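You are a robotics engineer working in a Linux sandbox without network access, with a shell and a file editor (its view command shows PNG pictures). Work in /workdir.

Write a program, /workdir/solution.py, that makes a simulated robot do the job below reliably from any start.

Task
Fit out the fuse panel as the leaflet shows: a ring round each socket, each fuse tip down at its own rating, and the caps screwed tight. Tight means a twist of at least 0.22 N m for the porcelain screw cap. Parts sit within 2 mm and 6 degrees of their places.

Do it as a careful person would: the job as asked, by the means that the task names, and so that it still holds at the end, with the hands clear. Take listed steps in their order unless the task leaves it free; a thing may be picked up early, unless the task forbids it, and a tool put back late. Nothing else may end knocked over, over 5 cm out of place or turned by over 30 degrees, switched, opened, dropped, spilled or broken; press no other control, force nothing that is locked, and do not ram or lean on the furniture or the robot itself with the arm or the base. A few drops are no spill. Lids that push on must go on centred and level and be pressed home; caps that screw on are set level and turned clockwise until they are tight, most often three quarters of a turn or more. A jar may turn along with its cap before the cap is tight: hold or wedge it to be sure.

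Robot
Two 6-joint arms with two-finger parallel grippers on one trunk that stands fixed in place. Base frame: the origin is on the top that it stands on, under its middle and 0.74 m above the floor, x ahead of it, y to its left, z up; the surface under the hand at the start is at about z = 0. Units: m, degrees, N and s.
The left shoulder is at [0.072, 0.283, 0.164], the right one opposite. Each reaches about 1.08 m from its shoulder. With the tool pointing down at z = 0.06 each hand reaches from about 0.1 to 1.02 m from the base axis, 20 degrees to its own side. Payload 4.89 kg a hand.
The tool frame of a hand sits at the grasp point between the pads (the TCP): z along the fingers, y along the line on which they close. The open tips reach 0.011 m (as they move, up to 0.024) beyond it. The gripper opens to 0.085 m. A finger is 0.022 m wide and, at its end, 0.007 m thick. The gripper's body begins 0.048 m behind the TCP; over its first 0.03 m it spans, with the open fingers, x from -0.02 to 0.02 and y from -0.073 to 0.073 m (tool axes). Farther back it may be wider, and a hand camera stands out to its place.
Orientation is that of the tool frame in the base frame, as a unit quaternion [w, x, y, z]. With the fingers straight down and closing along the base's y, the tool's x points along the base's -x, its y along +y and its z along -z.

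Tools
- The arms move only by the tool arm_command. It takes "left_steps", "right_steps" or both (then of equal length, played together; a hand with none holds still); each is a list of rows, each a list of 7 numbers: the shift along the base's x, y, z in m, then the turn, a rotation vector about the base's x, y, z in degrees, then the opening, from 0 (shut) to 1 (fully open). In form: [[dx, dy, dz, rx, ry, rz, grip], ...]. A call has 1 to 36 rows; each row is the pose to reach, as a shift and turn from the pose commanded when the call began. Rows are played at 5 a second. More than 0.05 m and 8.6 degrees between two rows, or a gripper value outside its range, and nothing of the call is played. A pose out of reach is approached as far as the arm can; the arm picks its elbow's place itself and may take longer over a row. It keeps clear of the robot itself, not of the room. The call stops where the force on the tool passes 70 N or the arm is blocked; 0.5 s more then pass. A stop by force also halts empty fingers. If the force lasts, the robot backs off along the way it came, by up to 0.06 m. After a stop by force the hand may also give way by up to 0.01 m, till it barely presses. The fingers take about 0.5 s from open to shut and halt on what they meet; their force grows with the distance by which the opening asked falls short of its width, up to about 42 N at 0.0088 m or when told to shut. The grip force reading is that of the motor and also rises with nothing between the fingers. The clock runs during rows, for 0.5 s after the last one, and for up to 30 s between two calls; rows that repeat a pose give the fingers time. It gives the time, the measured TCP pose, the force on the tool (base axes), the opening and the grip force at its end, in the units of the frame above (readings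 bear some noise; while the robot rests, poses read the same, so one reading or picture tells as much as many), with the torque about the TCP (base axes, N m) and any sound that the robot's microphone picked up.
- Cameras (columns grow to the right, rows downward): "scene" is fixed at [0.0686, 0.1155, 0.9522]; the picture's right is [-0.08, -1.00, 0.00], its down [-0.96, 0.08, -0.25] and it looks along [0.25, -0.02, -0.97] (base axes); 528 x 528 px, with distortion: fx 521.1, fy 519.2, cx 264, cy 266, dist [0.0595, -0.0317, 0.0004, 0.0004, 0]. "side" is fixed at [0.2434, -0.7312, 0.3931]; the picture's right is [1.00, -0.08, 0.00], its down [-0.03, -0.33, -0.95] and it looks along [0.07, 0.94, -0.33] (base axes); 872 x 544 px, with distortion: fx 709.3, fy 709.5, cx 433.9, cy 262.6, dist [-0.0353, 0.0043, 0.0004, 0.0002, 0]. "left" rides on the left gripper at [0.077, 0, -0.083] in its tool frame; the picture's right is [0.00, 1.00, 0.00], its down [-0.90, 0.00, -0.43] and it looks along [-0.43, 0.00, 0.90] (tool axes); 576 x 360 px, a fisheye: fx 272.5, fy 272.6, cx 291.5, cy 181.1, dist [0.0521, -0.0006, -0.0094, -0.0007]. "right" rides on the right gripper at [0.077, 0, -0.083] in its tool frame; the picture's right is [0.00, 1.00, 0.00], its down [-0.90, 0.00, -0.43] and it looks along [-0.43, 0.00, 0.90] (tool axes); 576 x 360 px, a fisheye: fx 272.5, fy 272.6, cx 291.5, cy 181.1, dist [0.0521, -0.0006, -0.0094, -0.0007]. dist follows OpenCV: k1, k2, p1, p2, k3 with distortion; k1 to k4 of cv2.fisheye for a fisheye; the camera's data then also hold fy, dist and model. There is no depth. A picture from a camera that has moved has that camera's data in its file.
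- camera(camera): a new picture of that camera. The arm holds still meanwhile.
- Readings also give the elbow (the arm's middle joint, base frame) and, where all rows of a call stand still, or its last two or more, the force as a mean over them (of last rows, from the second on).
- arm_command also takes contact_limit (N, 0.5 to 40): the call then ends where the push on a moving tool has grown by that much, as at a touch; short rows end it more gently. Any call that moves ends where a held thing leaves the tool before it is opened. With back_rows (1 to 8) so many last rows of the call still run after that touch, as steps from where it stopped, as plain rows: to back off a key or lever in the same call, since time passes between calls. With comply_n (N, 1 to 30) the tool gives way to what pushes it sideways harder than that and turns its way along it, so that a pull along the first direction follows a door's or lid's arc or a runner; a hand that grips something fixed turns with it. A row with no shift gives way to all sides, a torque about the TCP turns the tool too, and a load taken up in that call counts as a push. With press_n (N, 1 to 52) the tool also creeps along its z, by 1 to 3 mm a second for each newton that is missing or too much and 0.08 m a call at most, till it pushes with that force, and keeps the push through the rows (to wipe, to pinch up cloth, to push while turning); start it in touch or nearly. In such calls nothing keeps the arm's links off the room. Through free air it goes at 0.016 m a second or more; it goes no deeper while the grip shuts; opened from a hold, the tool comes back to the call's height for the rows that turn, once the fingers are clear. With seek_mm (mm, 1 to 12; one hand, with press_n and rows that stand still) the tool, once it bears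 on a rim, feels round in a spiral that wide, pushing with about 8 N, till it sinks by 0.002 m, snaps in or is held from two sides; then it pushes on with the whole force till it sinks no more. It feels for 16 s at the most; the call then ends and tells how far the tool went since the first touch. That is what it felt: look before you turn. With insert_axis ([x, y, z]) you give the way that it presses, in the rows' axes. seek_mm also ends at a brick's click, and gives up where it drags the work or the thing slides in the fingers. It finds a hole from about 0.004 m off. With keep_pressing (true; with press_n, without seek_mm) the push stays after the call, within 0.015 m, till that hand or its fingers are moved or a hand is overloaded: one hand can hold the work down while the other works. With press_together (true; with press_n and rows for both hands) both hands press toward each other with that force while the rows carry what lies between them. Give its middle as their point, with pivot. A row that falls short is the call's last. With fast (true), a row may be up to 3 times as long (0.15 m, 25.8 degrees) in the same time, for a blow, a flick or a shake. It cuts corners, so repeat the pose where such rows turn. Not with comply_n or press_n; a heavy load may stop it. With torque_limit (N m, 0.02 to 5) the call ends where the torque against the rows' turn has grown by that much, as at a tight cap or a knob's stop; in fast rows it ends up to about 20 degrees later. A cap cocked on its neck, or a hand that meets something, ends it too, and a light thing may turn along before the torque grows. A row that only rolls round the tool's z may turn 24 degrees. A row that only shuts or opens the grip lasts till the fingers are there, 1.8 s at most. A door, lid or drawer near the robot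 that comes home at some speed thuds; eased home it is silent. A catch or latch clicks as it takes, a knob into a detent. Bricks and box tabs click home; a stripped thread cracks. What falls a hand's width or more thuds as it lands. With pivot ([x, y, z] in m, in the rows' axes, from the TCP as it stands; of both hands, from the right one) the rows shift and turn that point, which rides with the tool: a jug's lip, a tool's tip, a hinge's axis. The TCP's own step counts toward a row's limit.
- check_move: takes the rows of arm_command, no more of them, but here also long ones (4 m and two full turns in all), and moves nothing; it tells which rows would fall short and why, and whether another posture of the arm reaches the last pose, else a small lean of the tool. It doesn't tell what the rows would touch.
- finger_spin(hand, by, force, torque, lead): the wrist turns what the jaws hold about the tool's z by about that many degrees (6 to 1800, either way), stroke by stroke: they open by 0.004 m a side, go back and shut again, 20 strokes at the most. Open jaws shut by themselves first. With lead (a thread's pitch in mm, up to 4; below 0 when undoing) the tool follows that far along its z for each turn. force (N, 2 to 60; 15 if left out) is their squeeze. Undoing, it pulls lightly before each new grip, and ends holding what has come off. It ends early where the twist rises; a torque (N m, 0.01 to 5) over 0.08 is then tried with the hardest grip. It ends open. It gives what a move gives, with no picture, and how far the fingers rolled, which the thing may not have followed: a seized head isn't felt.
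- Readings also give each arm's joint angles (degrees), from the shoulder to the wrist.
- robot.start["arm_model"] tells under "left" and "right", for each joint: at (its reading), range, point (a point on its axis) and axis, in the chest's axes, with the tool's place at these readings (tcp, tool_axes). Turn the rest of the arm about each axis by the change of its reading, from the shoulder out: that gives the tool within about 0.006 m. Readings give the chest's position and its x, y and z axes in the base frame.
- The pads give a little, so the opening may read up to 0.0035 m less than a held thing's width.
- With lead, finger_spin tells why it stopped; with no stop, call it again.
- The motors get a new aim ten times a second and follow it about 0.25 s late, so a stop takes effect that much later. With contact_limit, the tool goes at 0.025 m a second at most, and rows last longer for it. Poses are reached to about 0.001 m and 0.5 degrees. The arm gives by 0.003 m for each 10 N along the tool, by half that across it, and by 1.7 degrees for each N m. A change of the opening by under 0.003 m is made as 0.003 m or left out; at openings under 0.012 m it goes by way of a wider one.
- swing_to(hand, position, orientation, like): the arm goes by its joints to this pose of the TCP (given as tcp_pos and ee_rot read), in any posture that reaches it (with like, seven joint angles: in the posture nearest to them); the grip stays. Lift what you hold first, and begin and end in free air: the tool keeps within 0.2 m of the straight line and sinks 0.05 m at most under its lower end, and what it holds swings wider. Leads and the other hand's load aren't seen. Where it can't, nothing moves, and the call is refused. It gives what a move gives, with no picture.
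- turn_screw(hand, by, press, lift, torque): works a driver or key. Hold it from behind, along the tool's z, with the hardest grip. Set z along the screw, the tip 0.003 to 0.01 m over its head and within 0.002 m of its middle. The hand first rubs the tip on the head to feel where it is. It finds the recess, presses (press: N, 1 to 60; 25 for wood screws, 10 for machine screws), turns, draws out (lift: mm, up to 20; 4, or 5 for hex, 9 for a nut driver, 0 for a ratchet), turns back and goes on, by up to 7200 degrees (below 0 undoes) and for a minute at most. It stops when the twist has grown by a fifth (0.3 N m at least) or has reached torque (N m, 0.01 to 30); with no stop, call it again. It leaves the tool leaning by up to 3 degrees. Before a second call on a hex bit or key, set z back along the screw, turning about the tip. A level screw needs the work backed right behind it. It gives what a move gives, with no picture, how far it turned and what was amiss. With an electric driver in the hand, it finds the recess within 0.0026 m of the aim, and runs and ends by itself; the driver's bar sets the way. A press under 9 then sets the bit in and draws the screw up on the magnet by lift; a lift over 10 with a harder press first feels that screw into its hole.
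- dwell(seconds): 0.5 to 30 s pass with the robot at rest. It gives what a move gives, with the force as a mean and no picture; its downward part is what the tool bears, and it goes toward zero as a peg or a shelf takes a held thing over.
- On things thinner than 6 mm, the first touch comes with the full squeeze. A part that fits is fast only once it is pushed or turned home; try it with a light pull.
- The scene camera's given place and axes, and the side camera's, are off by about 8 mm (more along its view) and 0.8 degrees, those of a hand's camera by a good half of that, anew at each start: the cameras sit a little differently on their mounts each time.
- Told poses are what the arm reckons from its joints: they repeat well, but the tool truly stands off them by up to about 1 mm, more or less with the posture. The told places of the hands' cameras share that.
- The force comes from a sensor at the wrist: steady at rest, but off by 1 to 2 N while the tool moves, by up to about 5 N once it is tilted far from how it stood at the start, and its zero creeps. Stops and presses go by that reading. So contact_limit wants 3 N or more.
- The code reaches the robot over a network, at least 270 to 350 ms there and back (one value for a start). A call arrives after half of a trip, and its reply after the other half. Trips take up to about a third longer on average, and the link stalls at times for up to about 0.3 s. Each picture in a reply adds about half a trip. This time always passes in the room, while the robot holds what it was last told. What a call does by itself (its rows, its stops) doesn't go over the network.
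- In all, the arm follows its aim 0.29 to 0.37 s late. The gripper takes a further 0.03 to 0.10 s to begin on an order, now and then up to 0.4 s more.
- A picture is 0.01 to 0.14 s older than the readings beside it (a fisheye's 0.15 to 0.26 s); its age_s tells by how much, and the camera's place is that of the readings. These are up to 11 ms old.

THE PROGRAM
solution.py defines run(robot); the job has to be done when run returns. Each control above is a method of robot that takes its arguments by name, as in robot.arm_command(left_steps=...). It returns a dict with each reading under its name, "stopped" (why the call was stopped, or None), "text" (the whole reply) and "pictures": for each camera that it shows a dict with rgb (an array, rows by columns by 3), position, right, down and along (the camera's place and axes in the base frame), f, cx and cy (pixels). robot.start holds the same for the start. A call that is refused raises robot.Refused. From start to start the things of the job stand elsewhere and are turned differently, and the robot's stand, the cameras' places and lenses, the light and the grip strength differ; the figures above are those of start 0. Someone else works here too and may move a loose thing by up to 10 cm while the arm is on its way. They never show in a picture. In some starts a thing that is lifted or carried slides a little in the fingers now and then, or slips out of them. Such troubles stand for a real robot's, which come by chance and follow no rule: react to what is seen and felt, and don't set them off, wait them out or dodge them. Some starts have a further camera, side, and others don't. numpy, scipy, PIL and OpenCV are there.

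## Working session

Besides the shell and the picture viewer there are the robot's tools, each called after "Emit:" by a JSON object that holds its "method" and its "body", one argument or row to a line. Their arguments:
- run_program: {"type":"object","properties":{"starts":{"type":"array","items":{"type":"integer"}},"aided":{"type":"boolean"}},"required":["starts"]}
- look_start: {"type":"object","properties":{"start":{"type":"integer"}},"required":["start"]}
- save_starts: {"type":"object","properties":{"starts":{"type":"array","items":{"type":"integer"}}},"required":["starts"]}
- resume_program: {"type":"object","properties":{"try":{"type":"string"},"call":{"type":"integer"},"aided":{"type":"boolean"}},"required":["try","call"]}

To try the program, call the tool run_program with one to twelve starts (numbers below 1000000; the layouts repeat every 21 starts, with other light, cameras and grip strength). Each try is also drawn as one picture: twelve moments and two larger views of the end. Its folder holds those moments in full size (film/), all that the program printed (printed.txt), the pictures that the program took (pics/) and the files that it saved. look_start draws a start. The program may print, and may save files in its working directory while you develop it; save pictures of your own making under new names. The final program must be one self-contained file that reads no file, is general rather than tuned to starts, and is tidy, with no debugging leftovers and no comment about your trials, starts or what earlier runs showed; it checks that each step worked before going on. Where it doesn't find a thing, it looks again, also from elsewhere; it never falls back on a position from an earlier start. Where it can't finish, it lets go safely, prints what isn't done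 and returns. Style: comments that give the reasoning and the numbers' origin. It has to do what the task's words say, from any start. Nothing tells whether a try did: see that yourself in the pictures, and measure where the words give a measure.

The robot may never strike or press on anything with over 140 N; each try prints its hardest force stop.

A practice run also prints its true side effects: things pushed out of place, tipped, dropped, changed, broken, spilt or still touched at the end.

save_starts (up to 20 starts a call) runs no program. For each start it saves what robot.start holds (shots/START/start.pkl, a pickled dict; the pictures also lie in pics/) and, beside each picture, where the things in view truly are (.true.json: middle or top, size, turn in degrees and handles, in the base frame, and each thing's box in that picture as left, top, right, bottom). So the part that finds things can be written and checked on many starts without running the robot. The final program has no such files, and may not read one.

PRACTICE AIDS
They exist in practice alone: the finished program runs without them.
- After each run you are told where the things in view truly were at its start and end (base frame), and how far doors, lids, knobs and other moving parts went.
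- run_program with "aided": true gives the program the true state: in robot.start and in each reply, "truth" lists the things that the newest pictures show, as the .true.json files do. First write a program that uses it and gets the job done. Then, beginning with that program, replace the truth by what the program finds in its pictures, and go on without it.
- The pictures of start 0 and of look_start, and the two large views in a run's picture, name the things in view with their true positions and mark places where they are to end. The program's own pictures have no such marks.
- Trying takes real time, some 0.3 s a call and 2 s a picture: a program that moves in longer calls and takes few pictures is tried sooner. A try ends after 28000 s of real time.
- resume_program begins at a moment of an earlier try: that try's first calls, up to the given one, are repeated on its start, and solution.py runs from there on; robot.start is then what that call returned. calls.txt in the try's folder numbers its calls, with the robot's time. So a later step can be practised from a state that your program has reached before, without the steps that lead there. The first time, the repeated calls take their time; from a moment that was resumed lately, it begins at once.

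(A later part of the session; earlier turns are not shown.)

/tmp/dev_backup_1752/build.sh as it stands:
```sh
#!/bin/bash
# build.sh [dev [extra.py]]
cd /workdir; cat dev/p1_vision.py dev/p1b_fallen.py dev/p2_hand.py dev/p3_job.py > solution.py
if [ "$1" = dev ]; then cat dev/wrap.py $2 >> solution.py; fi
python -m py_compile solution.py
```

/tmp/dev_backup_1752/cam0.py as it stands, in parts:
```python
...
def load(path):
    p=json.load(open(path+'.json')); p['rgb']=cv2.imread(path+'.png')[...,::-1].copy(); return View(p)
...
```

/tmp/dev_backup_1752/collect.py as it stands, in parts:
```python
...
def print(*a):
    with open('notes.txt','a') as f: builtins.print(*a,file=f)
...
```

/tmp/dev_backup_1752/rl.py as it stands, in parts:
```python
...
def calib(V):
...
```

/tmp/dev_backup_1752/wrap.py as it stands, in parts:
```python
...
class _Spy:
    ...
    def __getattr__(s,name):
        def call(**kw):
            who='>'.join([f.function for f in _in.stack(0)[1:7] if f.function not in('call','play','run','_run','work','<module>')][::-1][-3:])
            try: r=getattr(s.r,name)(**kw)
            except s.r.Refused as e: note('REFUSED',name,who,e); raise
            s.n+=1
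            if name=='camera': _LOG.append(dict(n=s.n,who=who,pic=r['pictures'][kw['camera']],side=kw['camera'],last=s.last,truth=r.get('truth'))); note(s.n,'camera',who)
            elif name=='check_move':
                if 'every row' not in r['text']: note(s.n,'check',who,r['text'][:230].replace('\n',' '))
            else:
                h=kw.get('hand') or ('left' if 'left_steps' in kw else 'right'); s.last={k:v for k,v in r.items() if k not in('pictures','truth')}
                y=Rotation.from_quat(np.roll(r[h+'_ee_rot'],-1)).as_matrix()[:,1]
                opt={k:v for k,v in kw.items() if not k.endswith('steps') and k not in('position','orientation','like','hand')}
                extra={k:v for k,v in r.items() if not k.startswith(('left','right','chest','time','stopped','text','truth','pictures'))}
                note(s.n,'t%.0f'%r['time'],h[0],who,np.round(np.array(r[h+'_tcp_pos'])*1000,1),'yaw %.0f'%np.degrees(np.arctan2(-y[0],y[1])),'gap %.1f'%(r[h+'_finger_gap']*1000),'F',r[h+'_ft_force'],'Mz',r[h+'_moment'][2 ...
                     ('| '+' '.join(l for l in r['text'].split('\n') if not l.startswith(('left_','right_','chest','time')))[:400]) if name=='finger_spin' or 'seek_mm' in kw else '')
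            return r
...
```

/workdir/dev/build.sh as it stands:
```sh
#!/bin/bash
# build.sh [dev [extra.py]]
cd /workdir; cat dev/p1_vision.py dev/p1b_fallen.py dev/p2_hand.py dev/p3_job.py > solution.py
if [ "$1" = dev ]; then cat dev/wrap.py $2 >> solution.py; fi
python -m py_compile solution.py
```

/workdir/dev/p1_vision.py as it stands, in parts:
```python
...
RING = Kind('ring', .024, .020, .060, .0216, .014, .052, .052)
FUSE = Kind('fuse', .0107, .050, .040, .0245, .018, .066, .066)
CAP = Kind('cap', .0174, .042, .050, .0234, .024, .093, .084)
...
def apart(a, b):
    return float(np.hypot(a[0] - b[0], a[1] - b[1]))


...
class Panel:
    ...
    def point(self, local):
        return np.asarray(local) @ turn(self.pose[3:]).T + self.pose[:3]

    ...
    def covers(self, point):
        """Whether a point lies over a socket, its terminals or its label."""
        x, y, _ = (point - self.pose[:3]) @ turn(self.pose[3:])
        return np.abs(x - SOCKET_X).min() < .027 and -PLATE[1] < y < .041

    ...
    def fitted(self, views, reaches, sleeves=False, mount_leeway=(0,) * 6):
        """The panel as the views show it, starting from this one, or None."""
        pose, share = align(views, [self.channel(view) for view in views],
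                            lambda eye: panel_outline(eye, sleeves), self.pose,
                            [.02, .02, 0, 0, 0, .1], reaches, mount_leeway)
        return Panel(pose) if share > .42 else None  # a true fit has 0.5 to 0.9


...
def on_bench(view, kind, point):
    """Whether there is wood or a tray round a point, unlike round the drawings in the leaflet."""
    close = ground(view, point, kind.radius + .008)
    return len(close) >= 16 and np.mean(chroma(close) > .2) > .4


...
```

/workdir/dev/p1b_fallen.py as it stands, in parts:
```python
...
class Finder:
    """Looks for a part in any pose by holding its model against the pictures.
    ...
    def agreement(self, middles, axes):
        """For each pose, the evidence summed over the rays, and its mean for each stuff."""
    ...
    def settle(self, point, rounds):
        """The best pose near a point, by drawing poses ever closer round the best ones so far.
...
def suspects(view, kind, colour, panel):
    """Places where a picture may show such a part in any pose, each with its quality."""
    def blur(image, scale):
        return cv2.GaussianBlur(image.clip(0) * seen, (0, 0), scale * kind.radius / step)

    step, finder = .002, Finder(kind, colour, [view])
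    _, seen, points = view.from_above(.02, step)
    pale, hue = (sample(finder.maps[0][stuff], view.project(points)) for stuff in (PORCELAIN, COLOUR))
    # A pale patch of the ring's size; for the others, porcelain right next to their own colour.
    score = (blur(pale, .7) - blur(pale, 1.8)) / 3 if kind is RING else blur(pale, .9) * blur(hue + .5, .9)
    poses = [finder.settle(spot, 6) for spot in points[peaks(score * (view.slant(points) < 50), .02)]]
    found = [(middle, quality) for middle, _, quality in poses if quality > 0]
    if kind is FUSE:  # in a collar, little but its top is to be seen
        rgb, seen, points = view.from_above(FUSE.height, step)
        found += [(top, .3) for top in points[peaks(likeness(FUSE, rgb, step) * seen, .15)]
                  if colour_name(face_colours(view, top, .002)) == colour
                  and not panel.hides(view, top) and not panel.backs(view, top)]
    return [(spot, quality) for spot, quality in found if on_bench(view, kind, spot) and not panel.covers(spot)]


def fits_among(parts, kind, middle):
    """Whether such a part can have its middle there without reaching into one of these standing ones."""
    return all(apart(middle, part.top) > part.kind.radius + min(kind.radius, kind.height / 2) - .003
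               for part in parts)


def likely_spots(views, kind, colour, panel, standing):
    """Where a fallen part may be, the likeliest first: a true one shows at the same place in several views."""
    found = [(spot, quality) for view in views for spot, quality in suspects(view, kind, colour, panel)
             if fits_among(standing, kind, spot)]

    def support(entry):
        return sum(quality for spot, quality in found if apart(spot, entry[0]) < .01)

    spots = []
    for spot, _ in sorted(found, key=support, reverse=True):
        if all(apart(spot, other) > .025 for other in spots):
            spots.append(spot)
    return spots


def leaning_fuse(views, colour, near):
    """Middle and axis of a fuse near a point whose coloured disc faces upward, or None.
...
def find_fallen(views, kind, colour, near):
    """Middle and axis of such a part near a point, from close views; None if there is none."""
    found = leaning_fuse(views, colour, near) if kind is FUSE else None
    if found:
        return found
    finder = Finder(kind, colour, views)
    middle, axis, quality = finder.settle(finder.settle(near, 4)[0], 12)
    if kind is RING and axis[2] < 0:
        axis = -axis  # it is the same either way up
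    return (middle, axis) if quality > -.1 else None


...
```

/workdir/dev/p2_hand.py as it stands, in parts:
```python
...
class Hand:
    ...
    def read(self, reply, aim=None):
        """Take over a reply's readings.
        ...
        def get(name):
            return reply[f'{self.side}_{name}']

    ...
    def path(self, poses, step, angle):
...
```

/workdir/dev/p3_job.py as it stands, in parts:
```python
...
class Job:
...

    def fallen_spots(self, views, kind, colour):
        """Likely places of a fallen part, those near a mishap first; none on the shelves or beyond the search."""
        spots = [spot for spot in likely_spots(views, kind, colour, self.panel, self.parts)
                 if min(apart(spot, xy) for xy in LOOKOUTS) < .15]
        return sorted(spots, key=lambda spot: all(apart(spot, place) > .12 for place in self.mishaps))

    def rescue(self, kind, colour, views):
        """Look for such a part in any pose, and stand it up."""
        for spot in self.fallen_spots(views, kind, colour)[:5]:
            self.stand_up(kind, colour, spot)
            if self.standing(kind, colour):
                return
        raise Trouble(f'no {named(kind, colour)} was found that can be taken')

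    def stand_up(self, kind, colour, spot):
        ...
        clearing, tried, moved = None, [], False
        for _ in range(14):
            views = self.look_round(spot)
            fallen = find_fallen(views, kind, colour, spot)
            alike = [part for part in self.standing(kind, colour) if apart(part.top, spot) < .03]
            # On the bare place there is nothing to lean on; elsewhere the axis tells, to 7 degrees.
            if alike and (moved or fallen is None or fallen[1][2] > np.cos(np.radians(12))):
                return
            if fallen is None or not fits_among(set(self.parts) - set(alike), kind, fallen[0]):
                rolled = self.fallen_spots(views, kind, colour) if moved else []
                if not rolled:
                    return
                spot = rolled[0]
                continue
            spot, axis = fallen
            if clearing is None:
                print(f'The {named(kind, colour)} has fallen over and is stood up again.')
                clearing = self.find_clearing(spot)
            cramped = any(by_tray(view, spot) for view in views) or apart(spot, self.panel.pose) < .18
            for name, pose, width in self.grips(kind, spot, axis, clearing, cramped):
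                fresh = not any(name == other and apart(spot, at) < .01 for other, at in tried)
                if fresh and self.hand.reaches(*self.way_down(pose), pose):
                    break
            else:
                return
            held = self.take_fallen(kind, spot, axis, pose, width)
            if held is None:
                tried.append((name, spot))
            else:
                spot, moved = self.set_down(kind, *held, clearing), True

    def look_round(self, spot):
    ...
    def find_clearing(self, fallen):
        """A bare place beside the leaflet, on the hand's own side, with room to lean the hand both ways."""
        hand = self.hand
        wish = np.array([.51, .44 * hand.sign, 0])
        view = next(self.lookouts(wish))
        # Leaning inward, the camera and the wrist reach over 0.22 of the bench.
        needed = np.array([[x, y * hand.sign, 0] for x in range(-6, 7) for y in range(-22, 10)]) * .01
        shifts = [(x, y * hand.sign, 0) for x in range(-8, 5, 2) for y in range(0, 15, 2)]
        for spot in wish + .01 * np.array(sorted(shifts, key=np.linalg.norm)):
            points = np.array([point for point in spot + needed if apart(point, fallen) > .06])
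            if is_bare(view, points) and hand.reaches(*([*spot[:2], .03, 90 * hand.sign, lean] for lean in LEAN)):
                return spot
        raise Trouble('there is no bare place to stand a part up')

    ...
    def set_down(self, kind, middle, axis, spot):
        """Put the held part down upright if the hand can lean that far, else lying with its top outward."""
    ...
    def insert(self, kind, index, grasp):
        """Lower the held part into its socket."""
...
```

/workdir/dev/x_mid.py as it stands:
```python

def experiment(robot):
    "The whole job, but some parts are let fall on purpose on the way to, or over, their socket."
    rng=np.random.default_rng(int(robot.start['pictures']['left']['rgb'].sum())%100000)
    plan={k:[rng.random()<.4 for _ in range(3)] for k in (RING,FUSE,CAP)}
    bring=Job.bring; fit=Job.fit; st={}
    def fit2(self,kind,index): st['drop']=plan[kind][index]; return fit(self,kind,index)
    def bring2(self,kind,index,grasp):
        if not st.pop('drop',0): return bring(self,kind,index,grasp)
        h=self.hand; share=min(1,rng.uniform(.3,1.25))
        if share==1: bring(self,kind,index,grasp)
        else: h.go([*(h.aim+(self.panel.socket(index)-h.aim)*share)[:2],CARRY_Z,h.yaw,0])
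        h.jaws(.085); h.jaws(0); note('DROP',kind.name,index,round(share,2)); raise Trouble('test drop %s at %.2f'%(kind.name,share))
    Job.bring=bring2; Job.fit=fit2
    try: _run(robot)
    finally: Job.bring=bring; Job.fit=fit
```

View /workdir/view/a.png

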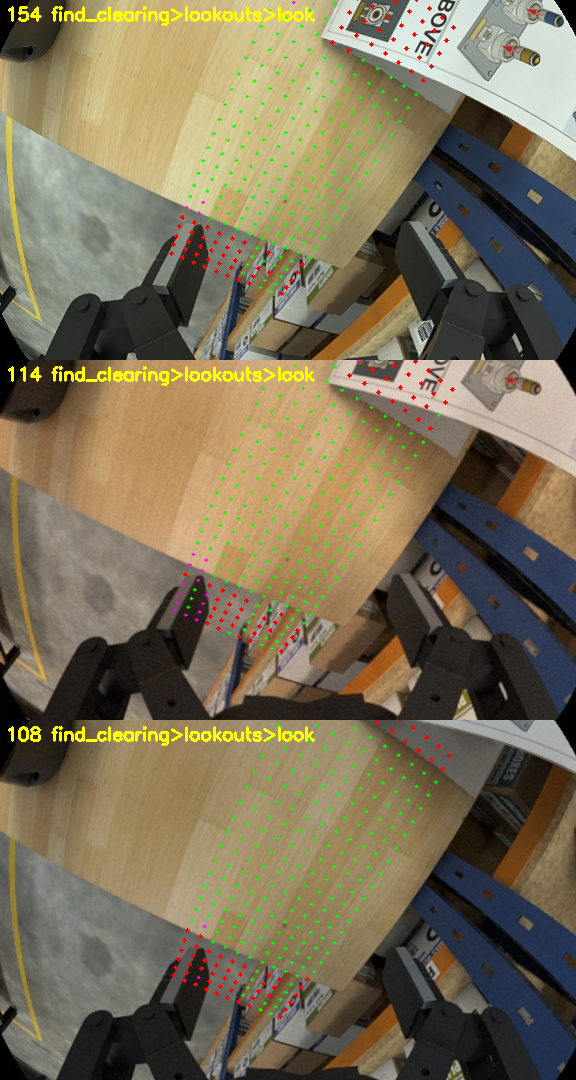

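```bash
cd /workdir && sed -i "s/'time','stopped','text','truth','pictures'))}/'time','stopped','text','truth','pictures','stops'))}/" dev/wrap.py && cat > /tmp/a.py <<'EOF'
import sys; sys.path.insert(0,'/workdir/dev')
import pickle,numpy as np
L=pickle.load(open('/workdir/runs/022_start10/log.pkl','rb')); seen={}
for e in L:
    for t in e['truth'] or []:
        if 'leaflet' in t['name'] or 'screw cap' in t['name']:
            c=tuple(np.round(t['centre'],3)); k=t['name'][-4:]
            if all(np.abs(np.array(c)-o).max()>.003 for o in seen.get(k,[])): print(e['n'],e['who'],k,np.array(c),e['last'][e['side']+'_tcp_pos']); seen.setdefault(k,[]).append(c)
EOF
python /tmp/a.py; grep -n "find_fallen \[363.9" runs/022_start10/notes.txt; sed -n '/find_fallen \[363.9/,$p' runs/022_start10/notes.txt | sed "s/{'stops.*//" | grep -v camera | head -22 | cut -c1-250
```

```text
9 calibrate>lookouts>look  cap [ 0.233 -0.232  0.025] [0.2597, -0.0003, 0.2401]
9 calibrate>lookouts>look  cap [ 0.303 -0.226  0.025] [0.2597, -0.0003, 0.2401]
9 calibrate>lookouts>look  cap [ 0.373 -0.22   0.025] [0.2597, -0.0003, 0.2401]
9 calibrate>lookouts>look flet [ 0.555 -0.02   0.133] [0.2597, -0.0003, 0.2401]
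353 pick2>pick>look  cap [ 0.16  -0.195  0.021] [0.3029, -0.2252, 0.1052]
362 insert>bring>look  cap [ 0.356 -0.074  0.125] [0.356, -0.0731, 0.145]
375 g>looks_seated>look  cap [ 0.355 -0.074  0.063] [0.3554, -0.0741, 0.1274]
390 choose>lookouts>look  cap [-0.047 -1.226 -0.722] [0.36, -0.2996, 0.2394]
393 choose>lookouts>look  cap [-0.138 -1.436 -0.722] [0.36, -0.1198, 0.2397]
453 stand_up>look_round>look  cap [0.507 0.426 0.018] [0.51, 0.4394, 0.1251]
475 stand_up>look_round>look  cap [0.51  0.44  0.021] [0.5101, 0.4395, 0.1247]
493 insert>bring>look  cap [ 0.293 -0.025  0.125] [0.2931, -0.0257, 0.145]
513 g>looks_seated>look  cap [ 0.293 -0.026  0.063] [0.2937, -0.0258, 0.1279]
1639 stand_up>look_round>look flet [ 0.564 -0.019  0.133] [0.4711, -0.2121, 0.1252]
1653 stand_up>look_round>look flet [ 0.569 -0.018  0.133] [0.4871, -0.2138, 0.125]
1667 stand_up>look_round>look flet [ 0.577 -0.017  0.133] [0.4953, -0.2152, 0.1255]
1681 stand_up>look_round>look flet [ 0.582 -0.017  0.133] [0.5112, -0.2169, 0.1245]
1695 stand_up>look_round>look flet [ 0.587 -0.006  0.133] [0.5197, -0.2169, 0.1253]
616:   # find_fallen [363.9   3.1  24.1] axis [-0.07 -0.22 -0.97]
   # find_fallen [363.9   3.1  24.1] axis [-0.07 -0.22 -0.97]
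561 t1007 l find_clearing>lookouts>go [479.5 420.6 240.6] yaw 63 gap 85.0 F [-0.4, -0.1, 0.2] Mz -0.02    
   # find_clearing [0.51 0.44 0.  ]
565 t1012 l g>take_fallen>go [364.    2.7  79.4] yaw 72 gap 48.4 F [-0.3, -0.1, 0.6] Mz 0.0    
566 t1015 l g>take_fallen>feel [363.8   3.4  39. ] yaw 72 gap 48.4 F [-0.7, 0.3, 0.6] Mz -0.01 {'contact_limit': 4}   
567 t1016 l g>take_fallen>jaws [363.7   3.3  39.1] yaw 72 gap 0.0 F [-0.8, 0.1, 0.8] Mz -0.02    
568 t1018 l g>take_fallen>jaws [363.7   3.3  39. ] yaw 72 gap 47.6 F [-0.9, 0.1, 0.6] Mz -0.01    
569 t1020 l g>take_fallen>go [363.9   3.5 145.7] yaw 72 gap 47.6 F [-0.7, 0.0, 0.8] Mz -0.04    
   # take_fallen None
571 t1022 l stand_up>look_round>go [364.    3.1 125.2] yaw 60 gap 85.0 F [-0.7, 0.2, 0.9] Mz 0.0    
   # note 
574 t1026 l stand_up>look_round>go [364.   3. 125.] yaw 0 gap 85.0 F [-0.5, 0.0, 1.0] Mz 0.01    
   # note 
577 t1030 l stand_up>look_round>go [364.1   2.9 124.9] yaw -60 gap 85.0 F [-0.1, 0.1, 0.9] Mz 0.01    
   # note 
   # find_fallen None
580 t1036 l stand_up>look_round>go [284.   28.9 124.8] yaw 60 gap 85.0 F [-0.6, 0.1, -0.1] Mz 0.01    
   # note 
583 t1040 l stand_up>look_round>go [283.9  28.9 124.6] yaw 0 gap 85.0 F [-0.1, -0.2, 0.5] Mz -0.02    
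   # note 
586 t1044 l stand_up>look_round>go [284.2  29.4 125.2] yaw -60 gap 85.0 F [-0.7, -0.2, 0.8] Mz -0.02    
   # note 
```

```bash
cd /workdir && cat > dev/mkfall.py <<'EOF'
# groups of close views from rescue runs, with the truth -> /tmp/fall.pkl
import sys; sys.path.insert(0,'/workdir/dev')
from rl import *
import os
COL={'ten':'red','twenty':'blue','twenty-five':'yellow'}
S=[]
for d in sorted(glob.glob('/workdir/runs/0[12][0-9]_*')):
    run=os.path.basename(d)
    if int(run[:3])<21: continue
    V=load(run); pan=calib(V); p=pan['right']
    N=open(d+'/notes.txt').read().split('\n'); done=[]; last=0
    for l in N:
        m=re.match(r'(\d+) ',l)
        if m: last=int(m.group(1))
        if 'looks_seated ok' in l: done.append(last)
    g=[]; seen=[]
    for v in V:
        if 'looks_seated' in v.who: p=p.fitted([v],(7,4,3,2)) or p
        if 'look_round' not in v.who: g=[]; continue
        g.append(v)
        if len(g)==3:
            k=sum(n<v.n for n in done); kind=('ring','fuse','cap')[k//3]; colour=('red','blue','yellow')[k%3] if kind=='fuse' else None
            T=[np.array(t['centre']) for u in g for t in u.truth if (kind=='fuse' and COL.get(t['name'].split()[0])==colour and 'amp' in t['name']) or (kind=='cap' and 'screw cap' in t['name']) or (kind=='ring' and 'porcelain ring' in t['name'])]
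            near=np.array([*v.tcp[:2],.02]); t=min(T,key=lambda t:apart(t,near),default=None)
            if t is not None and apart(t,near)>.045: t=None
            if not any(apart(near,o)<.006 and kk==k and (t is None)==tt for o,kk,tt in seen) or apart(near,(.51,.44*np.sign(near[1])))<.05:
                for u in g: u.rgb=None; u.truth=None
                S.append(dict(run=run,n=v.n,kind=kind,colour=colour,views=g,near=near,true=t,panel=p)); seen.append((near,k,t is None))
            g=[]
pickle.dump(S,open('/tmp/fall.pkl','wb')); print(len(S))
EOF
python dev/mkfall.py; cat > dev/t_fall2.py <<'EOF'
import sys; sys.path.insert(0,'/workdir/dev')
from rl import *
from multiprocessing import Pool
S=pickle.load(open('/tmp/fall.pkl','rb')); K={'ring':RING,'fuse':FUSE,'cap':CAP}
def one(i):
    s=S[i]; kind=K[s['kind']]; V=s['views']
    for v in V: v.rgb=cv2.GaussianBlur(v.raw.astype(np.float32),(0,0),.6)
    lf=leaning_fuse(V,s['colour'],s['near']) if kind is FUSE else None
    f=Finder(kind,s['colour'],V); m,a,q=f.settle(f.settle(s['near'],4)[0],12); _,means=f.agreement(m[None],a[None])
    if lf: m,a=lf
    for v in V: v.rgb=None
    return f"{s['run'][1:3]}_{s['run'][9:]:3}{s['n']:5} {s['colour'] or s['kind']:6} {np.round(m*1000)} az {a[2]:.2f} q {q:.2f} {means[1:,0]} "+('LEAN ' if lf else '')+('COV ' if s['panel'].covers(m) else '')+('FALSE' if s['true'] is None else 'err %.0f'%(1000*np.linalg.norm(m-s['true']))),q,s['true'] is None
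if __name__=='__main__':
    R=Pool(4).map(one,range(len(S)))
    for r in sorted(R,key=lambda r:r[1]):
        if r[2] or r[1]<.2 or float(r[0].split()[-1])>4: print(r[0])
    print(len(R))
EOF
nproc; timeout 560 python dev/t_fall2.py
```

```text
109
2
21_7    299 yellow [261. 100.  26.] az -0.92 q -0.47 [ 0.02 -0.45  0.23 -0.24] FALSE
22_7    261 yellow [258. 103.  25.] az -0.89 q -0.46 [ 0.   -0.45  0.21 -0.22] FALSE
22_10  1701 cap    [ 521. -204.   24.] az 0.94 q -0.28 [ 0.57 -0.22  0.   -0.31] FALSE
22_4    528 yellow [282. 189.  29.] az -1.00 q -0.14 [ 0.78 -0.    0.37 -0.47] err 1
22_4    331 yellow [282. 188.  30.] az -1.00 q -0.13 [ 0.79 -0.02  0.33 -0.41] err 1
22_10   578 cap    [364.   3.  24.] az -0.98 q -0.10 [-0.02 -0.17  0.   -0.07] FALSE
22_10   559 cap    [364.   3.  24.] az -0.98 q -0.09 [-0.02 -0.16  0.   -0.07] FALSE
21_5    687 blue   [ 281. -239.   22.] az -0.65 q -0.07 [ 0.62  0.03  0.23 -0.4 ] FALSE
22_10   587 cap    [276.  47.  24.] az -0.44 q -0.07 [-0.11  0.15  0.   -0.11] COV FALSE
21_5    236 blue   [ 290. -241.   25.] az -0.85 q -0.06 [ 0.63  0.02  0.18 -0.36] FALSE
22_10   236 blue   [382. 233.  17.] az 0.07 q -0.06 [ 0.89 -0.01  0.21 -0.3 ] err 2
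22_10   607 cap    [276.  47.  22.] az -0.31 q -0.05 [-0.11  0.2   0.   -0.09] COV FALSE
21_5    270 blue   [ 288. -243.   23.] az -0.71 q -0.04 [ 0.59  0.04  0.19 -0.37] FALSE
22_5    206 blue   [389. 234.  17.] az 0.08 q 0.03 [ 0.84  0.04  0.06 -0.23] err 2
22_10  1645 cap    [ 487. -214.   22.] az 1.00 q 0.05 [ 0.56  0.13  0.   -0.35] FALSE
22_10  1659 cap    [ 496. -215.   22.] az 0.99 q 0.06 [ 0.54  0.13  0.   -0.34] FALSE
22_10  1673 cap    [ 511. -217.   22.] az 1.00 q 0.06 [ 0.54  0.13  0.   -0.34] FALSE
22_10  1627 cap    [ 471. -213.   23.] az 0.99 q 0.06 [ 0.53  0.12  0.   -0.33] FALSE
22_10  1687 cap    [ 520. -217.   23.] az 0.99 q 0.06 [ 0.51  0.13  0.   -0.32] FALSE
21_4    629 cap    [592. 413.  22.] az -0.99 q 0.07 [-0.02  0.2   0.   -0.02] err 2
22_10   983 cap    [247.  59.  25.] az -0.60 q 0.09 [ 0.12  0.18  0.   -0.27] COV FALSE
21_5    629 blue   [ 293. -258.   23.] az -0.47 q 0.09 [ 0.58  0.2   0.22 -0.43] FALSE
21_5    344 blue   [ 303. -260.   23.] az -0.44 q 0.09 [ 0.6   0.2   0.25 -0.43] FALSE
21_5    391 blue   [ 297. -259.   23.] az -0.50 q 0.10 [ 0.5   0.19  0.16 -0.39] FALSE
22_10   791 cap    [237.  73.  26.] az -0.81 q 0.10 [ 0.45  0.08  0.   -0.17] COV FALSE
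21_5    255 blue   [ 302. -252.   25.] az -0.11 q 0.10 [ 0.52  0.2   0.23 -0.4 ] FALSE
21_4    699 cap    [511. 456.  22.] az -1.00 q 0.10 [ 0.01  0.19  0.   -0.01] err 2
22_10   810 cap    [239.  73.  26.] az -0.77 q 0.11 [ 0.42  0.09  0.   -0.16] COV FALSE
21_4    655 cap    [511. 462.  22.] az -1.00 q 0.13 [ 0.03  0.21  0.   -0.02] err 2
22_4    359 yellow [215.  55.  16.] az -0.24 q 0.13 [ 0.13  0.18  0.21 -0.2 ] COV FALSE
21_6    186 blue   [379. 195.  33.] az 0.93 q 0.13 [ 0.49  0.1  -0.02 -0.15] LEAN err 1
21_4    677 cap    [516. 463.  23.] az -0.99 q 0.13 [ 0.04  0.23  0.   -0.02] err 3
21_9    337 yellow [ 510. -441.   25.] az 1.00 q 0.13 [ 0.13  0.65 -0.16 -0.19] LEAN err 1
22_4    340 yellow [216.  55.  15.] az -0.21 q 0.14 [ 0.14  0.14  0.22 -0.2 ] COV FALSE
22_5    105 red    [310. 191.  35.] az 0.87 q 0.14 [ 0.61  0.16 -0.14 -0.22] LEAN err 1
21_5    115 red    [309. 192.  34.] az 0.87 q 0.16 [ 0.72  0.23  0.08 -0.34] LEAN err 1
21_3    144 blue   [390. 197.  42.] az 0.71 q 0.16 [ 0.85  0.17  0.23 -0.23] err 1
21_5    826 blue   [ 383. -239.   26.] az -0.13 q 0.25 [ 0.34  0.45  0.21 -0.37] FALSE
21_5    793 blue   [ 378. -244.   32.] az 0.10 q 0.28 [ 0.36  0.49  0.25 -0.37] FALSE
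21_5    855 blue   [ 386. -251.   26.] az -0.33 q 0.29 [ 0.38  0.58  0.26 -0.38] FALSE
21_5    811 blue   [ 384. -233.   22.] az -0.55 q 0.31 [ 0.4   0.55  0.21 -0.38] FALSE
21_5    885 blue   [ 384. -257.   23.] az -0.72 q 0.40 [ 0.55  0.49  0.22 -0.38] FALSE
21_9    166 blue   [394. 172.  29.] az -0.59 q 0.64 [ 0.75  0.71  0.11 -0.35] err 8
109
```

```bash
cd /workdir && python - <<'EOF'
import json,glob
ys=set()
for f in glob.glob('shots/*/pics/*scene.true.json'):
    T=json.load(open(f)); T=T if isinstance(T,list) else T.get('things',T)
    for t in T:
        if 'leaflet' in t['name']: ys.add((round(t['centre'][1],3),round(t['centre'][0],3),tuple(t['size'])))
ys=sorted(ys); print(ys[:3],ys[-3:])
def sub(path, old, new):
    s=open(path).read(); assert s.count(old)==1,(path,old[:60],s.count(old)); open(path,'w').write(s.replace(old,new))
V,F,H,J=[f'dev/{n}.py' for n in('p1_vision','p1b_fallen','p2_hand','p3_job')]
sub(J,'''        # Leaning inward, the camera and the wrist reach over 0.22 of the bench.
        needed = np.array([[x, y * hand.sign, 0] for x in range(-6, 7) for y in range(-22, 10)]) * .01
        shifts = [(x, y * hand.sign, 0) for x in range(-8, 5, 2) for y in range(0, 15, 2)]
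''','''        # Leaning inward, the camera and the wrist reach over 0.19 of the bench.
        needed = np.array([[x, y * hand.sign, 0] for x in range(-6, 7) for y in range(-19, 6)]) * .01
        shifts = [(x, y * hand.sign, 0) for x in range(-10, 5, 2) for y in range(11)]
''')
sub(F,"if quality > -.1 else None","if quality > -.2 else None  # on its head, or blue on blue, a fuse scores low")
s=open(J).read(); i=s.index('    def fallen_spots('); j=s.index('    def rescue(')
s=s[:i]+'''    def may_lie(self, point):
        """Whether a fallen part may be fetched from there. The panel's fittings and the leaflet look too alike."""
        beside = abs(point[1]) > .33 and point[0] < .62
        return (beside or .1 < point[0] < .45) and abs(point[1]) < .56 and not self.panel.covers(point)

    def fallen_spots(self, views, kind, colour):
        """Likely places of a fallen part, those near a mishap first."""
        spots = filter(self.may_lie, likely_spots(views, kind, colour, self.parts, self.panel))
        return sorted(spots, key=lambda spot: all(apart(spot, place) > .12 for place in self.mishaps))

'''+s[j:]
open(J,'w').write(s)
sub(F,"def likely_spots(views, kind, colour, panel, standing):","def likely_spots(views, kind, colour, standing, panel):")
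sub(F,"if on_bench(view, kind, spot) and not panel.covers(spot)]","if on_bench(view, kind, spot)]")
sub(J,'''            if fallen is None or not fits_among(set(self.parts) - set(alike), kind, fallen[0]):
''','''            others = [part for part in self.parts if part not in alike]
            if fallen is None or not self.may_lie(fallen[0]) or not fits_among(others, kind, fallen[0]):
''')
sub(J,'''            if held is None:
                tried.append((name, spot))
            else:
                spot, moved = self.set_down(kind, *held, clearing), True
''','''            if held is not None:
                spot, moved = self.set_down(kind, *held, clearing), True
                continue
            tried.append((name, spot))
            if len(tried) == 6:
                return
''')
EOF
dev/build.sh dev dev/x_mid.py; awk 'length>118' dev/p[123]*.py
```

```text
[(-0.108, 0.554, (0.42, 0.193, 0.265)), (-0.096, 0.556, (0.42, 0.193, 0.265)), (-0.087, 0.547, (0.42, 0.193, 0.265))] [(0.015, 0.566, (0.42, 0.193, 0.265)), (0.026, 0.569, (0.42, 0.193, 0.265)), (0.041, 0.55, (0.42, 0.193, 0.265))]
```

Emit:
{"method": "run_program", "body": {
  "starts": [8,11,12,13,14,15],
  "aided": true
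}}

```text
start 8: the program ran to its end; ended at 486 s after 359 calls; force stops 0; side effects: none; picture: runs/023_start8/film.png
truly, at the start (base frame, m): fuse panel middle [0.209, -0.006, 0.027], turned 23.0 degrees; porcelain ring middle [0.253, 0.345, 0.01], turned -179.0 degrees; ten amp fuse middle [0.311, 0.194, 0.029], turned -90.0 degrees; porcelain ring middle [0.311, 0.266, 0.014], turned -90.0 degrees; twenty amp fuse middle [0.381, 0.194, 0.029], turned -90.0 degrees; porcelain ring middle [0.381, 0.266, 0.014], turned -90.0 degrees; twenty-five amp fuse middle [0.241, 0.194, 0.029], turned -90.0 degrees; porcelain screw cap middle [0.236, -0.208, 0.025], turned 87.0 degrees; porcelain screw cap middle [0.306, -0.212, 0.025], turned 87.0 degrees; porcelain screw cap middle [0.376, -0.216, 0.025], turned 87.0 degrees; box of crimp lugs middle [0.738, -0.015, 0.2], turned -91.0 degrees; fuse panel leaflet middle [0.554, -0.108, 0.133], turned -88.0 degrees; box of crimp lugs middle [0.738, -0.016, 0.16], turned -90.0 degrees; box of terminals middle [0.748, -0.169, 0.215], turned -90.0 degrees; box of terminals middle [0.748, -0.167, 0.165], turned -91.0 degrees; box of wood screws middle [0.733, 0.126, 0.17], turned -91.0 degrees
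truly, at the end (base frame, m): fuse panel middle [0.209, -0.007, 0.027], turned 23.0 degrees; porcelain ring middle [0.136, -0.037, 0.042], turned -176.0 degrees; ten amp fuse middle [0.162, 0.007, 0.021], turned -152.0 degrees; porcelain ring middle [0.21, -0.006, 0.042], turned -98.0 degrees; twenty amp fuse middle [0.381, 0.194, 0.029], turned -90.0 degrees; porcelain ring middle [0.281, 0.023, 0.042], turned -86.0 degrees; twenty-five amp fuse middle [0.241, 0.194, 0.029], turned -90.0 degrees; porcelain screw cap middle [0.236, -0.208, 0.025], turned 87.0 degrees; porcelain screw cap middle [0.306, -0.212, 0.025], turned 87.0 degrees; porcelain screw cap middle [0.376, -0.216, 0.025], turned 87.0 degrees; fuse tray middle [0.311, 0.23, 0.014], turned -90.0 degrees; orange work t-shirt middle [0.273, 0.519, 0.04], its own corners (two of the hem, then the upper outer ends) [[0.151, 0.522, 0.002], [0.282, 0.531, 0.002], [0.175, 0.406, 0.009], [0.187, 0.583, 0.001]], the middle of its top edge [0.388, 0.493, 0.005], 14% lying open
Socket 3: test drop ring at 0.64.
Socket 1: test drop fuse at 0.90.
Socket 1: a fallen part is out of reach.
Socket 1: a fallen part is out of reach.
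Socket 1: a fallen part is out of reach.
Socket 1: a fallen part is out of reach.
Socket 1: a fallen part is out of reach.
Socket 1: a fallen part is out of reach.
Giving up: the 10 A fuse could not be fitted.
Not done: fuse in socket 1, fuse in socket 2, fuse in socket 3, cap in socket 1, cap in socket 2, cap in socket 3

start 11: the program ran to its end; ended at 769 s after 275 calls; force stops 0; side effects: none; picture: runs/023_start11/film.png
truly, at the start (base frame, m): fuse panel middle [0.273, -0.028, 0.027], turned 30.0 degrees; porcelain ring middle [0.153, 0.224, 0.01], turned -3.0 degrees; ten amp fuse middle [0.311, 0.194, 0.029], turned -90.0 degrees; porcelain ring middle [0.311, 0.266, 0.014], turned -90.0 degrees; twenty amp fuse middle [0.381, 0.194, 0.029], turned -90.0 degrees; porcelain ring middle [0.381, 0.266, 0.014], turned -90.0 degrees; twenty-five amp fuse middle [0.241, 0.194, 0.029], turned -90.0 degrees; porcelain screw cap middle [0.241, -0.221, 0.025], turned 89.0 degrees; porcelain screw cap middle [0.311, -0.222, 0.025], turned 89.0 degrees; porcelain screw cap middle [0.381, -0.223, 0.025], turned 89.0 degrees; box of terminals middle [0.748, -0.169, 0.215], turned -90.0 degrees; box of terminals middle [0.748, -0.167, 0.165], turned -91.0 degrees; fuse panel leaflet middle [0.547, -0.087, 0.133], turned -87.0 degrees; box of terminals middle [0.748, 0.265, 0.165], turned -89.0 degrees; box of crimp lugs middle [0.738, 0.417, 0.16], turned -91.0 degrees; box of crimp lugs middle [0.738, -0.015, 0.2], turned -91.0 degrees
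truly, at the end (base frame, m): 
Socket 1: test drop ring at 0.80.
Socket 2: test drop ring at 0.83.
Socket 1: test drop fuse at 0.30.
Socket 3: test drop cap at 1.00.
The cap is not home in socket 3.
All three sockets have their ring, their fuse and a tight cap.

start 12: the program ran to its end; ended at 1071 s after 615 calls; force stops 0; side effects: none; picture: runs/023_start12/film.png
truly, at the start (base frame, m): fuse panel middle [0.265, 0.003, 0.027], turned 3.0 degrees; porcelain ring middle [0.148, 0.246, 0.01], turned 136.0 degrees; ten amp fuse middle [0.311, 0.194, 0.029], turned -90.0 degrees; porcelain ring middle [0.311, 0.266, 0.014], turned -90.0 degrees; twenty amp fuse middle [0.381, 0.194, 0.029], turned -90.0 degrees; porcelain ring middle [0.381, 0.266, 0.014], turned -90.0 degrees; twenty-five amp fuse middle [0.241, 0.194, 0.029], turned -90.0 degrees; porcelain screw cap middle [0.24, -0.187, 0.025], turned 92.0 degrees; porcelain screw cap middle [0.31, -0.184, 0.025], turned 92.0 degrees; porcelain screw cap middle [0.38, -0.181, 0.025], turned 92.0 degrees; box of crimp lugs middle [0.738, -0.015, 0.2], turned -91.0 degrees; fuse panel leaflet middle [0.569, 0.026, 0.133], turned -90.0 degrees; box of terminals middle [0.748, -0.169, 0.215], turned -90.0 degrees; box of terminals middle [0.748, 0.265, 0.165], turned -89.0 degrees; box of crimp lugs middle [0.832, -0.014, 0.2], turned -91.0 degrees; box of wood screws middle [0.733, 0.126, 0.17], turned -91.0 degrees
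truly, at the end (base frame, m): fuse panel middle [0.263, 0.004, 0.027], turned 3.0 degrees; porcelain ring middle [0.186, 0.001, 0.042], turned 17.0 degrees; ten amp fuse middle [0.185, 0.001, 0.041], turned -88.0 degrees; porcelain ring middle [0.264, 0.004, 0.042], turned -125.0 degrees; twenty amp fuse middle [0.263, 0.004, 0.041], turned -89.0 degrees; porcelain ring middle [0.342, 0.007, 0.042], turned -118.0 degrees; twenty-five amp fuse middle [0.341, 0.008, 0.041], turned -21.0 degrees; porcelain screw cap middle [0.186, 0.001, 0.063], turned 102.0 degrees; porcelain screw cap middle [0.263, 0.004, 0.063], turned 180.0 degrees; porcelain screw cap middle [0.456, -0.057, 0.018], turned 1.0 degrees; fuse cap tray middle [0.31, -0.184, 0.006], turned -88.0 degrees
Socket 3: test drop fuse at 0.31.
The 25 A fuse has fallen over and is stood up again.
Socket 3: the right arm was stopped: stopped in row 20 (right hand): the held thing left the tool; the commanded pose is now the measured one.
The 25 A fuse has fallen over and is stood up again.
Socket 2: test drop cap at 1.00.
The cap is not home in socket 2.
Socket 3: test drop cap at 0.60.
Socket 3: no cap was found that can be taken.
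Socket 3: a fallen part is out of reach.
Socket 3: no cap was found that can be taken.
Socket 3: a fallen part is out of reach.
Socket 3: no cap was found that can be taken.
Socket 3: a fallen part is out of reach.
Giving up: the cap could not be fitted.
Not done: cap in socket 3

start 13: the program ran to its end; ended at 774 s after 359 calls; force stops 0; side effects: none; picture: runs/023_start13/film.png
truly, at the start (base frame, m): fuse panel middle [0.294, -0.027, 0.027], turned -1.0 degrees; porcelain ring middle [0.158, 0.234, 0.01], turned -177.0 degrees; ten amp fuse middle [0.311, 0.194, 0.029], turned -90.0 degrees; porcelain ring middle [0.311, 0.266, 0.014], turned -90.0 degrees; twenty amp fuse middle [0.381, 0.194, 0.029], turned -90.0 degrees; porcelain ring middle [0.381, 0.266, 0.014], turned -90.0 degrees; twenty-five amp fuse middle [0.241, 0.194, 0.029], turned -90.0 degrees; porcelain screw cap middle [0.23, -0.227, 0.025], turned 109.0 degrees; porcelain screw cap middle [0.296, -0.205, 0.025], turned 109.0 degrees; porcelain screw cap middle [0.363, -0.182, 0.025], turned 109.0 degrees; box of terminals middle [0.748, -0.169, 0.215], turned -90.0 degrees; fuse panel leaflet middle [0.552, -0.018, 0.133], turned -89.0 degrees; box of crimp lugs middle [0.738, 0.417, 0.16], turned -91.0 degrees; box of terminals middle [0.748, -0.167, 0.165], turned -91.0 degrees; box of crimp lugs middle [0.738, -0.015, 0.2], turned -91.0 degrees; box of terminals middle [0.748, 0.265, 0.165], turned -89.0 degrees
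truly, at the end (base frame, m): fuse panel middle [0.293, -0.025, 0.027], turned -1.0 degrees; porcelain ring middle [0.216, -0.023, 0.042], turned 163.0 degrees; ten amp fuse middle [0.215, -0.023, 0.041], turned -91.0 degrees; porcelain ring middle [0.293, -0.025, 0.042], turned -61.0 degrees; twenty amp fuse middle [0.293, -0.025, 0.041], turned -108.0 degrees; porcelain ring middle [0.372, -0.027, 0.042], turned -91.0 degrees; twenty-five amp fuse middle [0.371, -0.027, 0.041], turned -98.0 degrees; porcelain screw cap middle [0.215, -0.023, 0.063], turned 114.0 degrees; porcelain screw cap middle [0.293, -0.025, 0.063], turned 115.0 degrees; porcelain screw cap middle [0.371, -0.027, 0.063], turned 114.0 degrees; fuse panel leaflet middle [0.552, -0.018, 0.133], turned -89.0 degrees; fuse cap tray middle [0.296, -0.205, 0.006], turned -71.0 degrees; fuse tray middle [0.311, 0.23, 0.014], turned -90.0 degrees; box of crimp lugs middle [0.738, -0.015, 0.2], turned -91.0 degrees; box of crimp lugs middle [0.738, -0.016, 0.16], turned -90.0 degrees; box of wood screws middle [0.733, 0.126, 0.17], turned -91.0 degrees
Socket 2: test drop fuse at 0.33.
Socket 3: test drop fuse at 0.77.
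The 25 A fuse has fallen over and is stood up again.
All three sockets have their ring, their fuse and a tight cap.

start 14: the program ran to its end; ended at 1165 s after 726 calls; force stops 0; side effects: none; picture: runs/023_start14/film.png
truly, at the start (base frame, m): fuse panel middle [0.277, -0.026, 0.027], turned -93.0 degrees; porcelain ring middle [0.149, 0.236, 0.01], turned -140.0 degrees; ten amp fuse middle [0.311, 0.194, 0.029], turned -90.0 degrees; porcelain ring middle [0.311, 0.266, 0.014], turned -90.0 degrees; twenty amp fuse middle [0.381, 0.194, 0.029], turned -90.0 degrees; porcelain ring middle [0.381, 0.266, 0.014], turned -90.0 degrees; twenty-five amp fuse middle [0.241, 0.194, 0.029], turned -90.0 degrees; porcelain screw cap middle [0.232, -0.227, 0.025], turned 87.0 degrees; porcelain screw cap middle [0.302, -0.231, 0.025], turned 87.0 degrees; porcelain screw cap middle [0.372, -0.234, 0.025], turned 87.0 degrees; box of terminals middle [0.748, -0.169, 0.215], turned -90.0 degrees; box of terminals middle [0.748, 0.265, 0.165], turned -89.0 degrees; fuse panel leaflet middle [0.555, -0.018, 0.133], turned -90.0 degrees; box of crimp lugs middle [0.738, -0.015, 0.2], turned -91.0 degrees; box of crimp lugs middle [0.738, 0.417, 0.16], turned -91.0 degrees; box of crimp lugs middle [0.738, -0.016, 0.16], turned -90.0 degrees
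truly, at the end (base frame, m): fuse panel middle [0.278, -0.026, 0.027], turned -93.0 degrees; porcelain ring middle [0.281, 0.052, 0.042], turned -85.0 degrees; ten amp fuse middle [0.282, 0.052, 0.041], turned 94.0 degrees; porcelain ring middle [0.278, -0.026, 0.042], turned -34.0 degrees; twenty amp fuse middle [0.277, -0.026, 0.041], turned 13.0 degrees; porcelain ring middle [0.273, -0.103, 0.042], turned -131.0 degrees; twenty-five amp fuse middle [0.223, -0.046, 0.021], turned 86.0 degrees; porcelain screw cap middle [0.232, -0.227, 0.025], turned 87.0 degrees; porcelain screw cap middle [0.302, -0.231, 0.025], turned 87.0 degrees; porcelain screw cap middle [0.372, -0.234, 0.025], turned 87.0 degrees; fuse cap tray middle [0.302, -0.231, 0.006], turned -93.0 degrees; fuse panel leaflet middle [0.555, -0.018, 0.133], turned -90.0 degrees; fuse tray middle [0.311, 0.231, 0.014], turned -90.0 degrees
Socket 1: test drop ring at 1.00.
Socket 3: test drop ring at 0.63.
Socket 1: test drop fuse at 0.92.
The 10 A fuse is not home in socket 1.
Socket 1: the fuse could not be lined up with its socket.
The 10 A fuse has fallen over and is stood up again.
Socket 1: the right arm was stopped: stopped in row 5 (right hand): the held thing left the tool; the commanded pose is now the measured one.
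The 10 A fuse has fallen over and is stood up again.
Socket 2: test drop fuse at 0.40.
Socket 3: test drop fuse at 0.84.
Socket 3: no 25 A fuse was found that can be taken.
Socket 3: no 25 A fuse was found that can be taken.
Socket 3: no 25 A fuse was found that can be taken.
Socket 3: no 25 A fuse was found that can be taken.
Socket 3: no 25 A fuse was found that can be taken.
Socket 3: no 25 A fuse was found that can be taken.
Giving up: the 25 A fuse could not be fitted.
Not done: fuse in socket 3, cap in socket 1, cap in socket 2, cap in socket 3

start 15: the program ran to its end; ended at 1122 s after 549 calls; force stops 0; side effects: none; picture: runs/023_start15/film.png
truly, at the start (base frame, m): fuse panel middle [0.28, -0.069, 0.027], turned 11.0 degrees; porcelain ring middle [0.145, 0.212, 0.01], turned 120.0 degrees; ten amp fuse middle [0.311, 0.194, 0.029], turned -90.0 degrees; porcelain ring middle [0.311, 0.266, 0.014], turned -90.0 degrees; twenty amp fuse middle [0.381, 0.194, 0.029], turned -90.0 degrees; porcelain ring middle [0.381, 0.266, 0.014], turned -90.0 degrees; twenty-five amp fuse middle [0.241, 0.194, 0.029], turned -90.0 degrees; porcelain screw cap middle [0.244, -0.244, 0.025], turned 90.0 degrees; porcelain screw cap middle [0.314, -0.244, 0.025], turned 90.0 degrees; porcelain screw cap middle [0.384, -0.244, 0.025], turned 90.0 degrees; box of terminals middle [0.748, -0.169, 0.215], turned -90.0 degrees; box of crimp lugs middle [0.738, -0.015, 0.2], turned -91.0 degrees; fuse panel leaflet middle [0.563, -0.017, 0.133], turned -91.0 degrees; box of crimp lugs middle [0.738, -0.016, 0.16], turned -90.0 degrees; box of terminals middle [0.748, 0.265, 0.165], turned -89.0 degrees; box of wood screws middle [0.733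, 0.126, 0.17], turned -91.0 degrees
truly, at the end (base frame, m): fuse panel middle [0.28, -0.067, 0.027], turned 12.0 degrees; porcelain ring middle [0.356, -0.052, 0.042], turned 145.0 degrees; ten amp fuse middle [0.203, -0.083, 0.041], turned -95.0 degrees; porcelain ring middle [0.204, -0.083, 0.042], turned -108.0 degrees; twenty amp fuse middle [0.28, -0.068, 0.041], turned -102.0 degrees; porcelain ring middle [0.28, -0.067, 0.042], turned -108.0 degrees; twenty-five amp fuse middle [0.356, -0.052, 0.041], turned -93.0 degrees; porcelain screw cap middle [0.203, -0.083, 0.063], turned 109.0 degrees; porcelain screw cap middle [0.28, -0.067, 0.063], turned 110.0 degrees; porcelain screw cap middle [0.356, -0.052, 0.063], turned -80.0 degrees; fuse panel leaflet middle [0.563, -0.017, 0.133], turned -91.0 degrees; fuse cap tray middle [0.314, -0.244, 0.006], turned -90.0 degrees; fuse tray middle [0.311, 0.23, 0.014], turned -90.0 degrees; box of crimp lugs middle [0.738, -0.015, 0.2], turned -91.0 degrees; box of terminals middle [0.748, -0.169, 0.215], turned -90.0 degrees; box of wood screws middle [0.733, 0.126, 0.17], turned -91.0 degrees
Socket 1: test drop ring at 0.77.
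The ring has fallen over and is stood up again.
Socket 2: test drop fuse at 0.41.
The 20 A fuse has fallen over and is stood up again.
Socket 3: test drop cap at 0.92.
The cap is not home in socket 3.
The cap has fallen over and is stood up again.
All three sockets have their ring, their fuse and a tight cap.
```

```bash
cd /workdir && sed -n '/DROP fuse/,$p' runs/023_start8/notes.txt | grep -v "camera\|lookouts\|# note" | head -12 | cut -c1-330;  sed -n '/DROP cap 2/,$p' runs/023_start12/notes.txt | grep "likely\|find_fallen\|check.*look_round" | head -14 | cut -c1-230; sed -n '/DROP fuse 2/,$p' runs/023_start14/notes.txt | grep "likely\|find_fallen" | head -4 | cut -c1-200; grep -h "left the tool" runs/02[23]*/notes.txt | cut -c1-120
```

```text
DROP fuse 0 0.9
99 t166 r fit>recover>go [153.4 -14.7 145.6] yaw 20 gap 40.0 F [0.5, 0.0, -0.4] Mz -0.01    
   # likely_spots [155.9 545. ]
137 check stand_up>look_round>reaches right hand would fall short: row 5 (row 5: the arm would meet the other arm; short by 0.175 m and 21.0 degrees; no clear posture reaches the last pose from here)
138 check stand_up>look_round>reaches right hand would fall short: row 5 (row 5: the arm would meet the other arm; short by 0.183 m and 12.0 degrees; no clear posture reaches the last pose from here)
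139 check stand_up>look_round>reaches right hand would fall short: row 5 (row 5: the arm would meet the other arm; short by 0.182 m and 1.0 degrees; no clear posture reaches the last pose from here)
140 check stand_up>look_round>reaches right hand would fall short: row 5 (row 5: the arm would meet the other arm; short by 0.183 m and 33.0 degrees; no clear posture reaches the last pose from here)
141 check stand_up>look_round>reaches right hand would fall short: row 5 (row 5: joint 6 at its end (1 is at the shoulder); short by 0.214 m and 12.0 degrees; no clear posture reaches the last pose from here)
142 t232 r fit>recover>go [ 479.8 -420.5  240.1] yaw -63 gap 84.8 F [-0.5, 0.1, -0.6] Mz 0.02    
   # likely_spots [155.3 540.7]
180 check stand_up>look_round>reaches right hand would fall short: row 2 (row 2: the arm would meet the other arm; short by 0.166 m and 8.0 degrees; no clear posture reaches the last pose from here)
181 check stand_up>look_round>reaches right hand would fall short: row 2 (row 2: the arm would meet the other arm; short by 0.173 m and 28.0 degrees; no clear posture reaches the last pose from here)
   # likely_spots [356.  -30.7] [329.4 -20.6] [ 440.3 -594.3]
   # likely_spots [457.7 -57.9] [355.1 -34.2] [330.4 -19.9] [ -91.6 -437.3] [ 442.1 -592.2]
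446 check stand_up>look_round>reaches left hand would fall short: row 2, 3 (row 2: the arm would meet the other arm; short by 0.093 m and 26.0 degrees; another posture of the arm reaches the last pose)
447 check stand_up>look_round>reaches left hand would fall short: row 2, 3 (row 2: the arm would meet the other arm; short by 0.096 m and 12.0 degrees; another posture of the arm reaches the last pose)
448 check stand_up>look_round>reaches left hand would fall short: row 2, 3 (row 2: the arm would meet the other arm; short by 0.096 m and 4.0 degrees; another posture of the arm reaches the last pose)
449 check stand_up>look_round>reaches left hand would fall short: row 2, 3, 4 (row 2: the arm would meet the other arm; short by 0.021 m and 9.0 degrees; another posture of the arm reaches the last pose)
450 check stand_up>look_round>reaches left hand would fall short: row 2, 3 (row 2: the arm would meet the other arm; short by 0.091 m and 18.0 degrees; another posture of the arm reaches the last pose)
   # likely_spots [355.6 -31.8] [330.6 -19.8] [ 485.1 -171. ] [ 449.9 -599.3]
   # likely_spots [356.2 -31.7] [457.1 -57.8] [ -91.1 -423.1] [ 444.6 -581.1]
527 check stand_up>look_round>reaches left hand would fall short: row 2, 3 (row 2: the arm would meet the other arm; short by 0.088 m and 26.0 degrees; another posture of the arm reaches the last pose)
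528 check stand_up>look_round>reaches left hand would fall short: row 2, 3 (row 2: the arm would meet the other arm; short by 0.091 m and 11.0 degrees; another posture of the arm reaches the last pose)
529 check stand_up>look_round>reaches left hand would fall short: row 2, 3 (row 2: the arm would meet the other arm; short by 0.091 m and 4.0 degrees; another posture of the arm reaches the last pose)
530 check stand_up>look_round>reaches left hand would fall short: row 2, 3, 4 (row 2: the arm would meet the other arm; short by 0.017 m and 7.0 degrees; another posture of the arm reaches the last pose)
531 check stand_up>look_round>reaches left hand would fall short: row 2, 3 (row 2: the arm would meet the other arm; short by 0.085 m and 17.0 degrees; another posture of the arm reaches the last pose)
   # likely_spots [223.1 -47.9] [ 742.3 -222.7] [ 232.  -116.3]
   # likely_spots [221.1 -43.4] [ 334.7 -187.4] [ 739.  -222.7] [ 230.5 -116.6]
   # find_fallen None
   # likely_spots [220.6 -44.1] [ 227.3 -136.4] [ 335.2 -186.7] [ 739.  -224.9]
631 t1117 l g>take_fallen>go [486.4 485.2 142.4] yaw 111 gap 0.0 F [1.4, 0.6, 1.0] Mz -0.2  stopped in row 5 (left hand)
176 t266 r stand_up>set_down>go [ 510.6 -440.3   52.3] yaw -180 gap 0.0 F [0.7, 0.2, 0.4] Mz -0.01  stopped in row 20 (r
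186 t309 r g>take_fallen>go [245.3 163.1 144.5] yaw -50 gap 8.0 F [0.1, -0.3, 0.1] Mz -0.02  stopped in row 5 (right han
```

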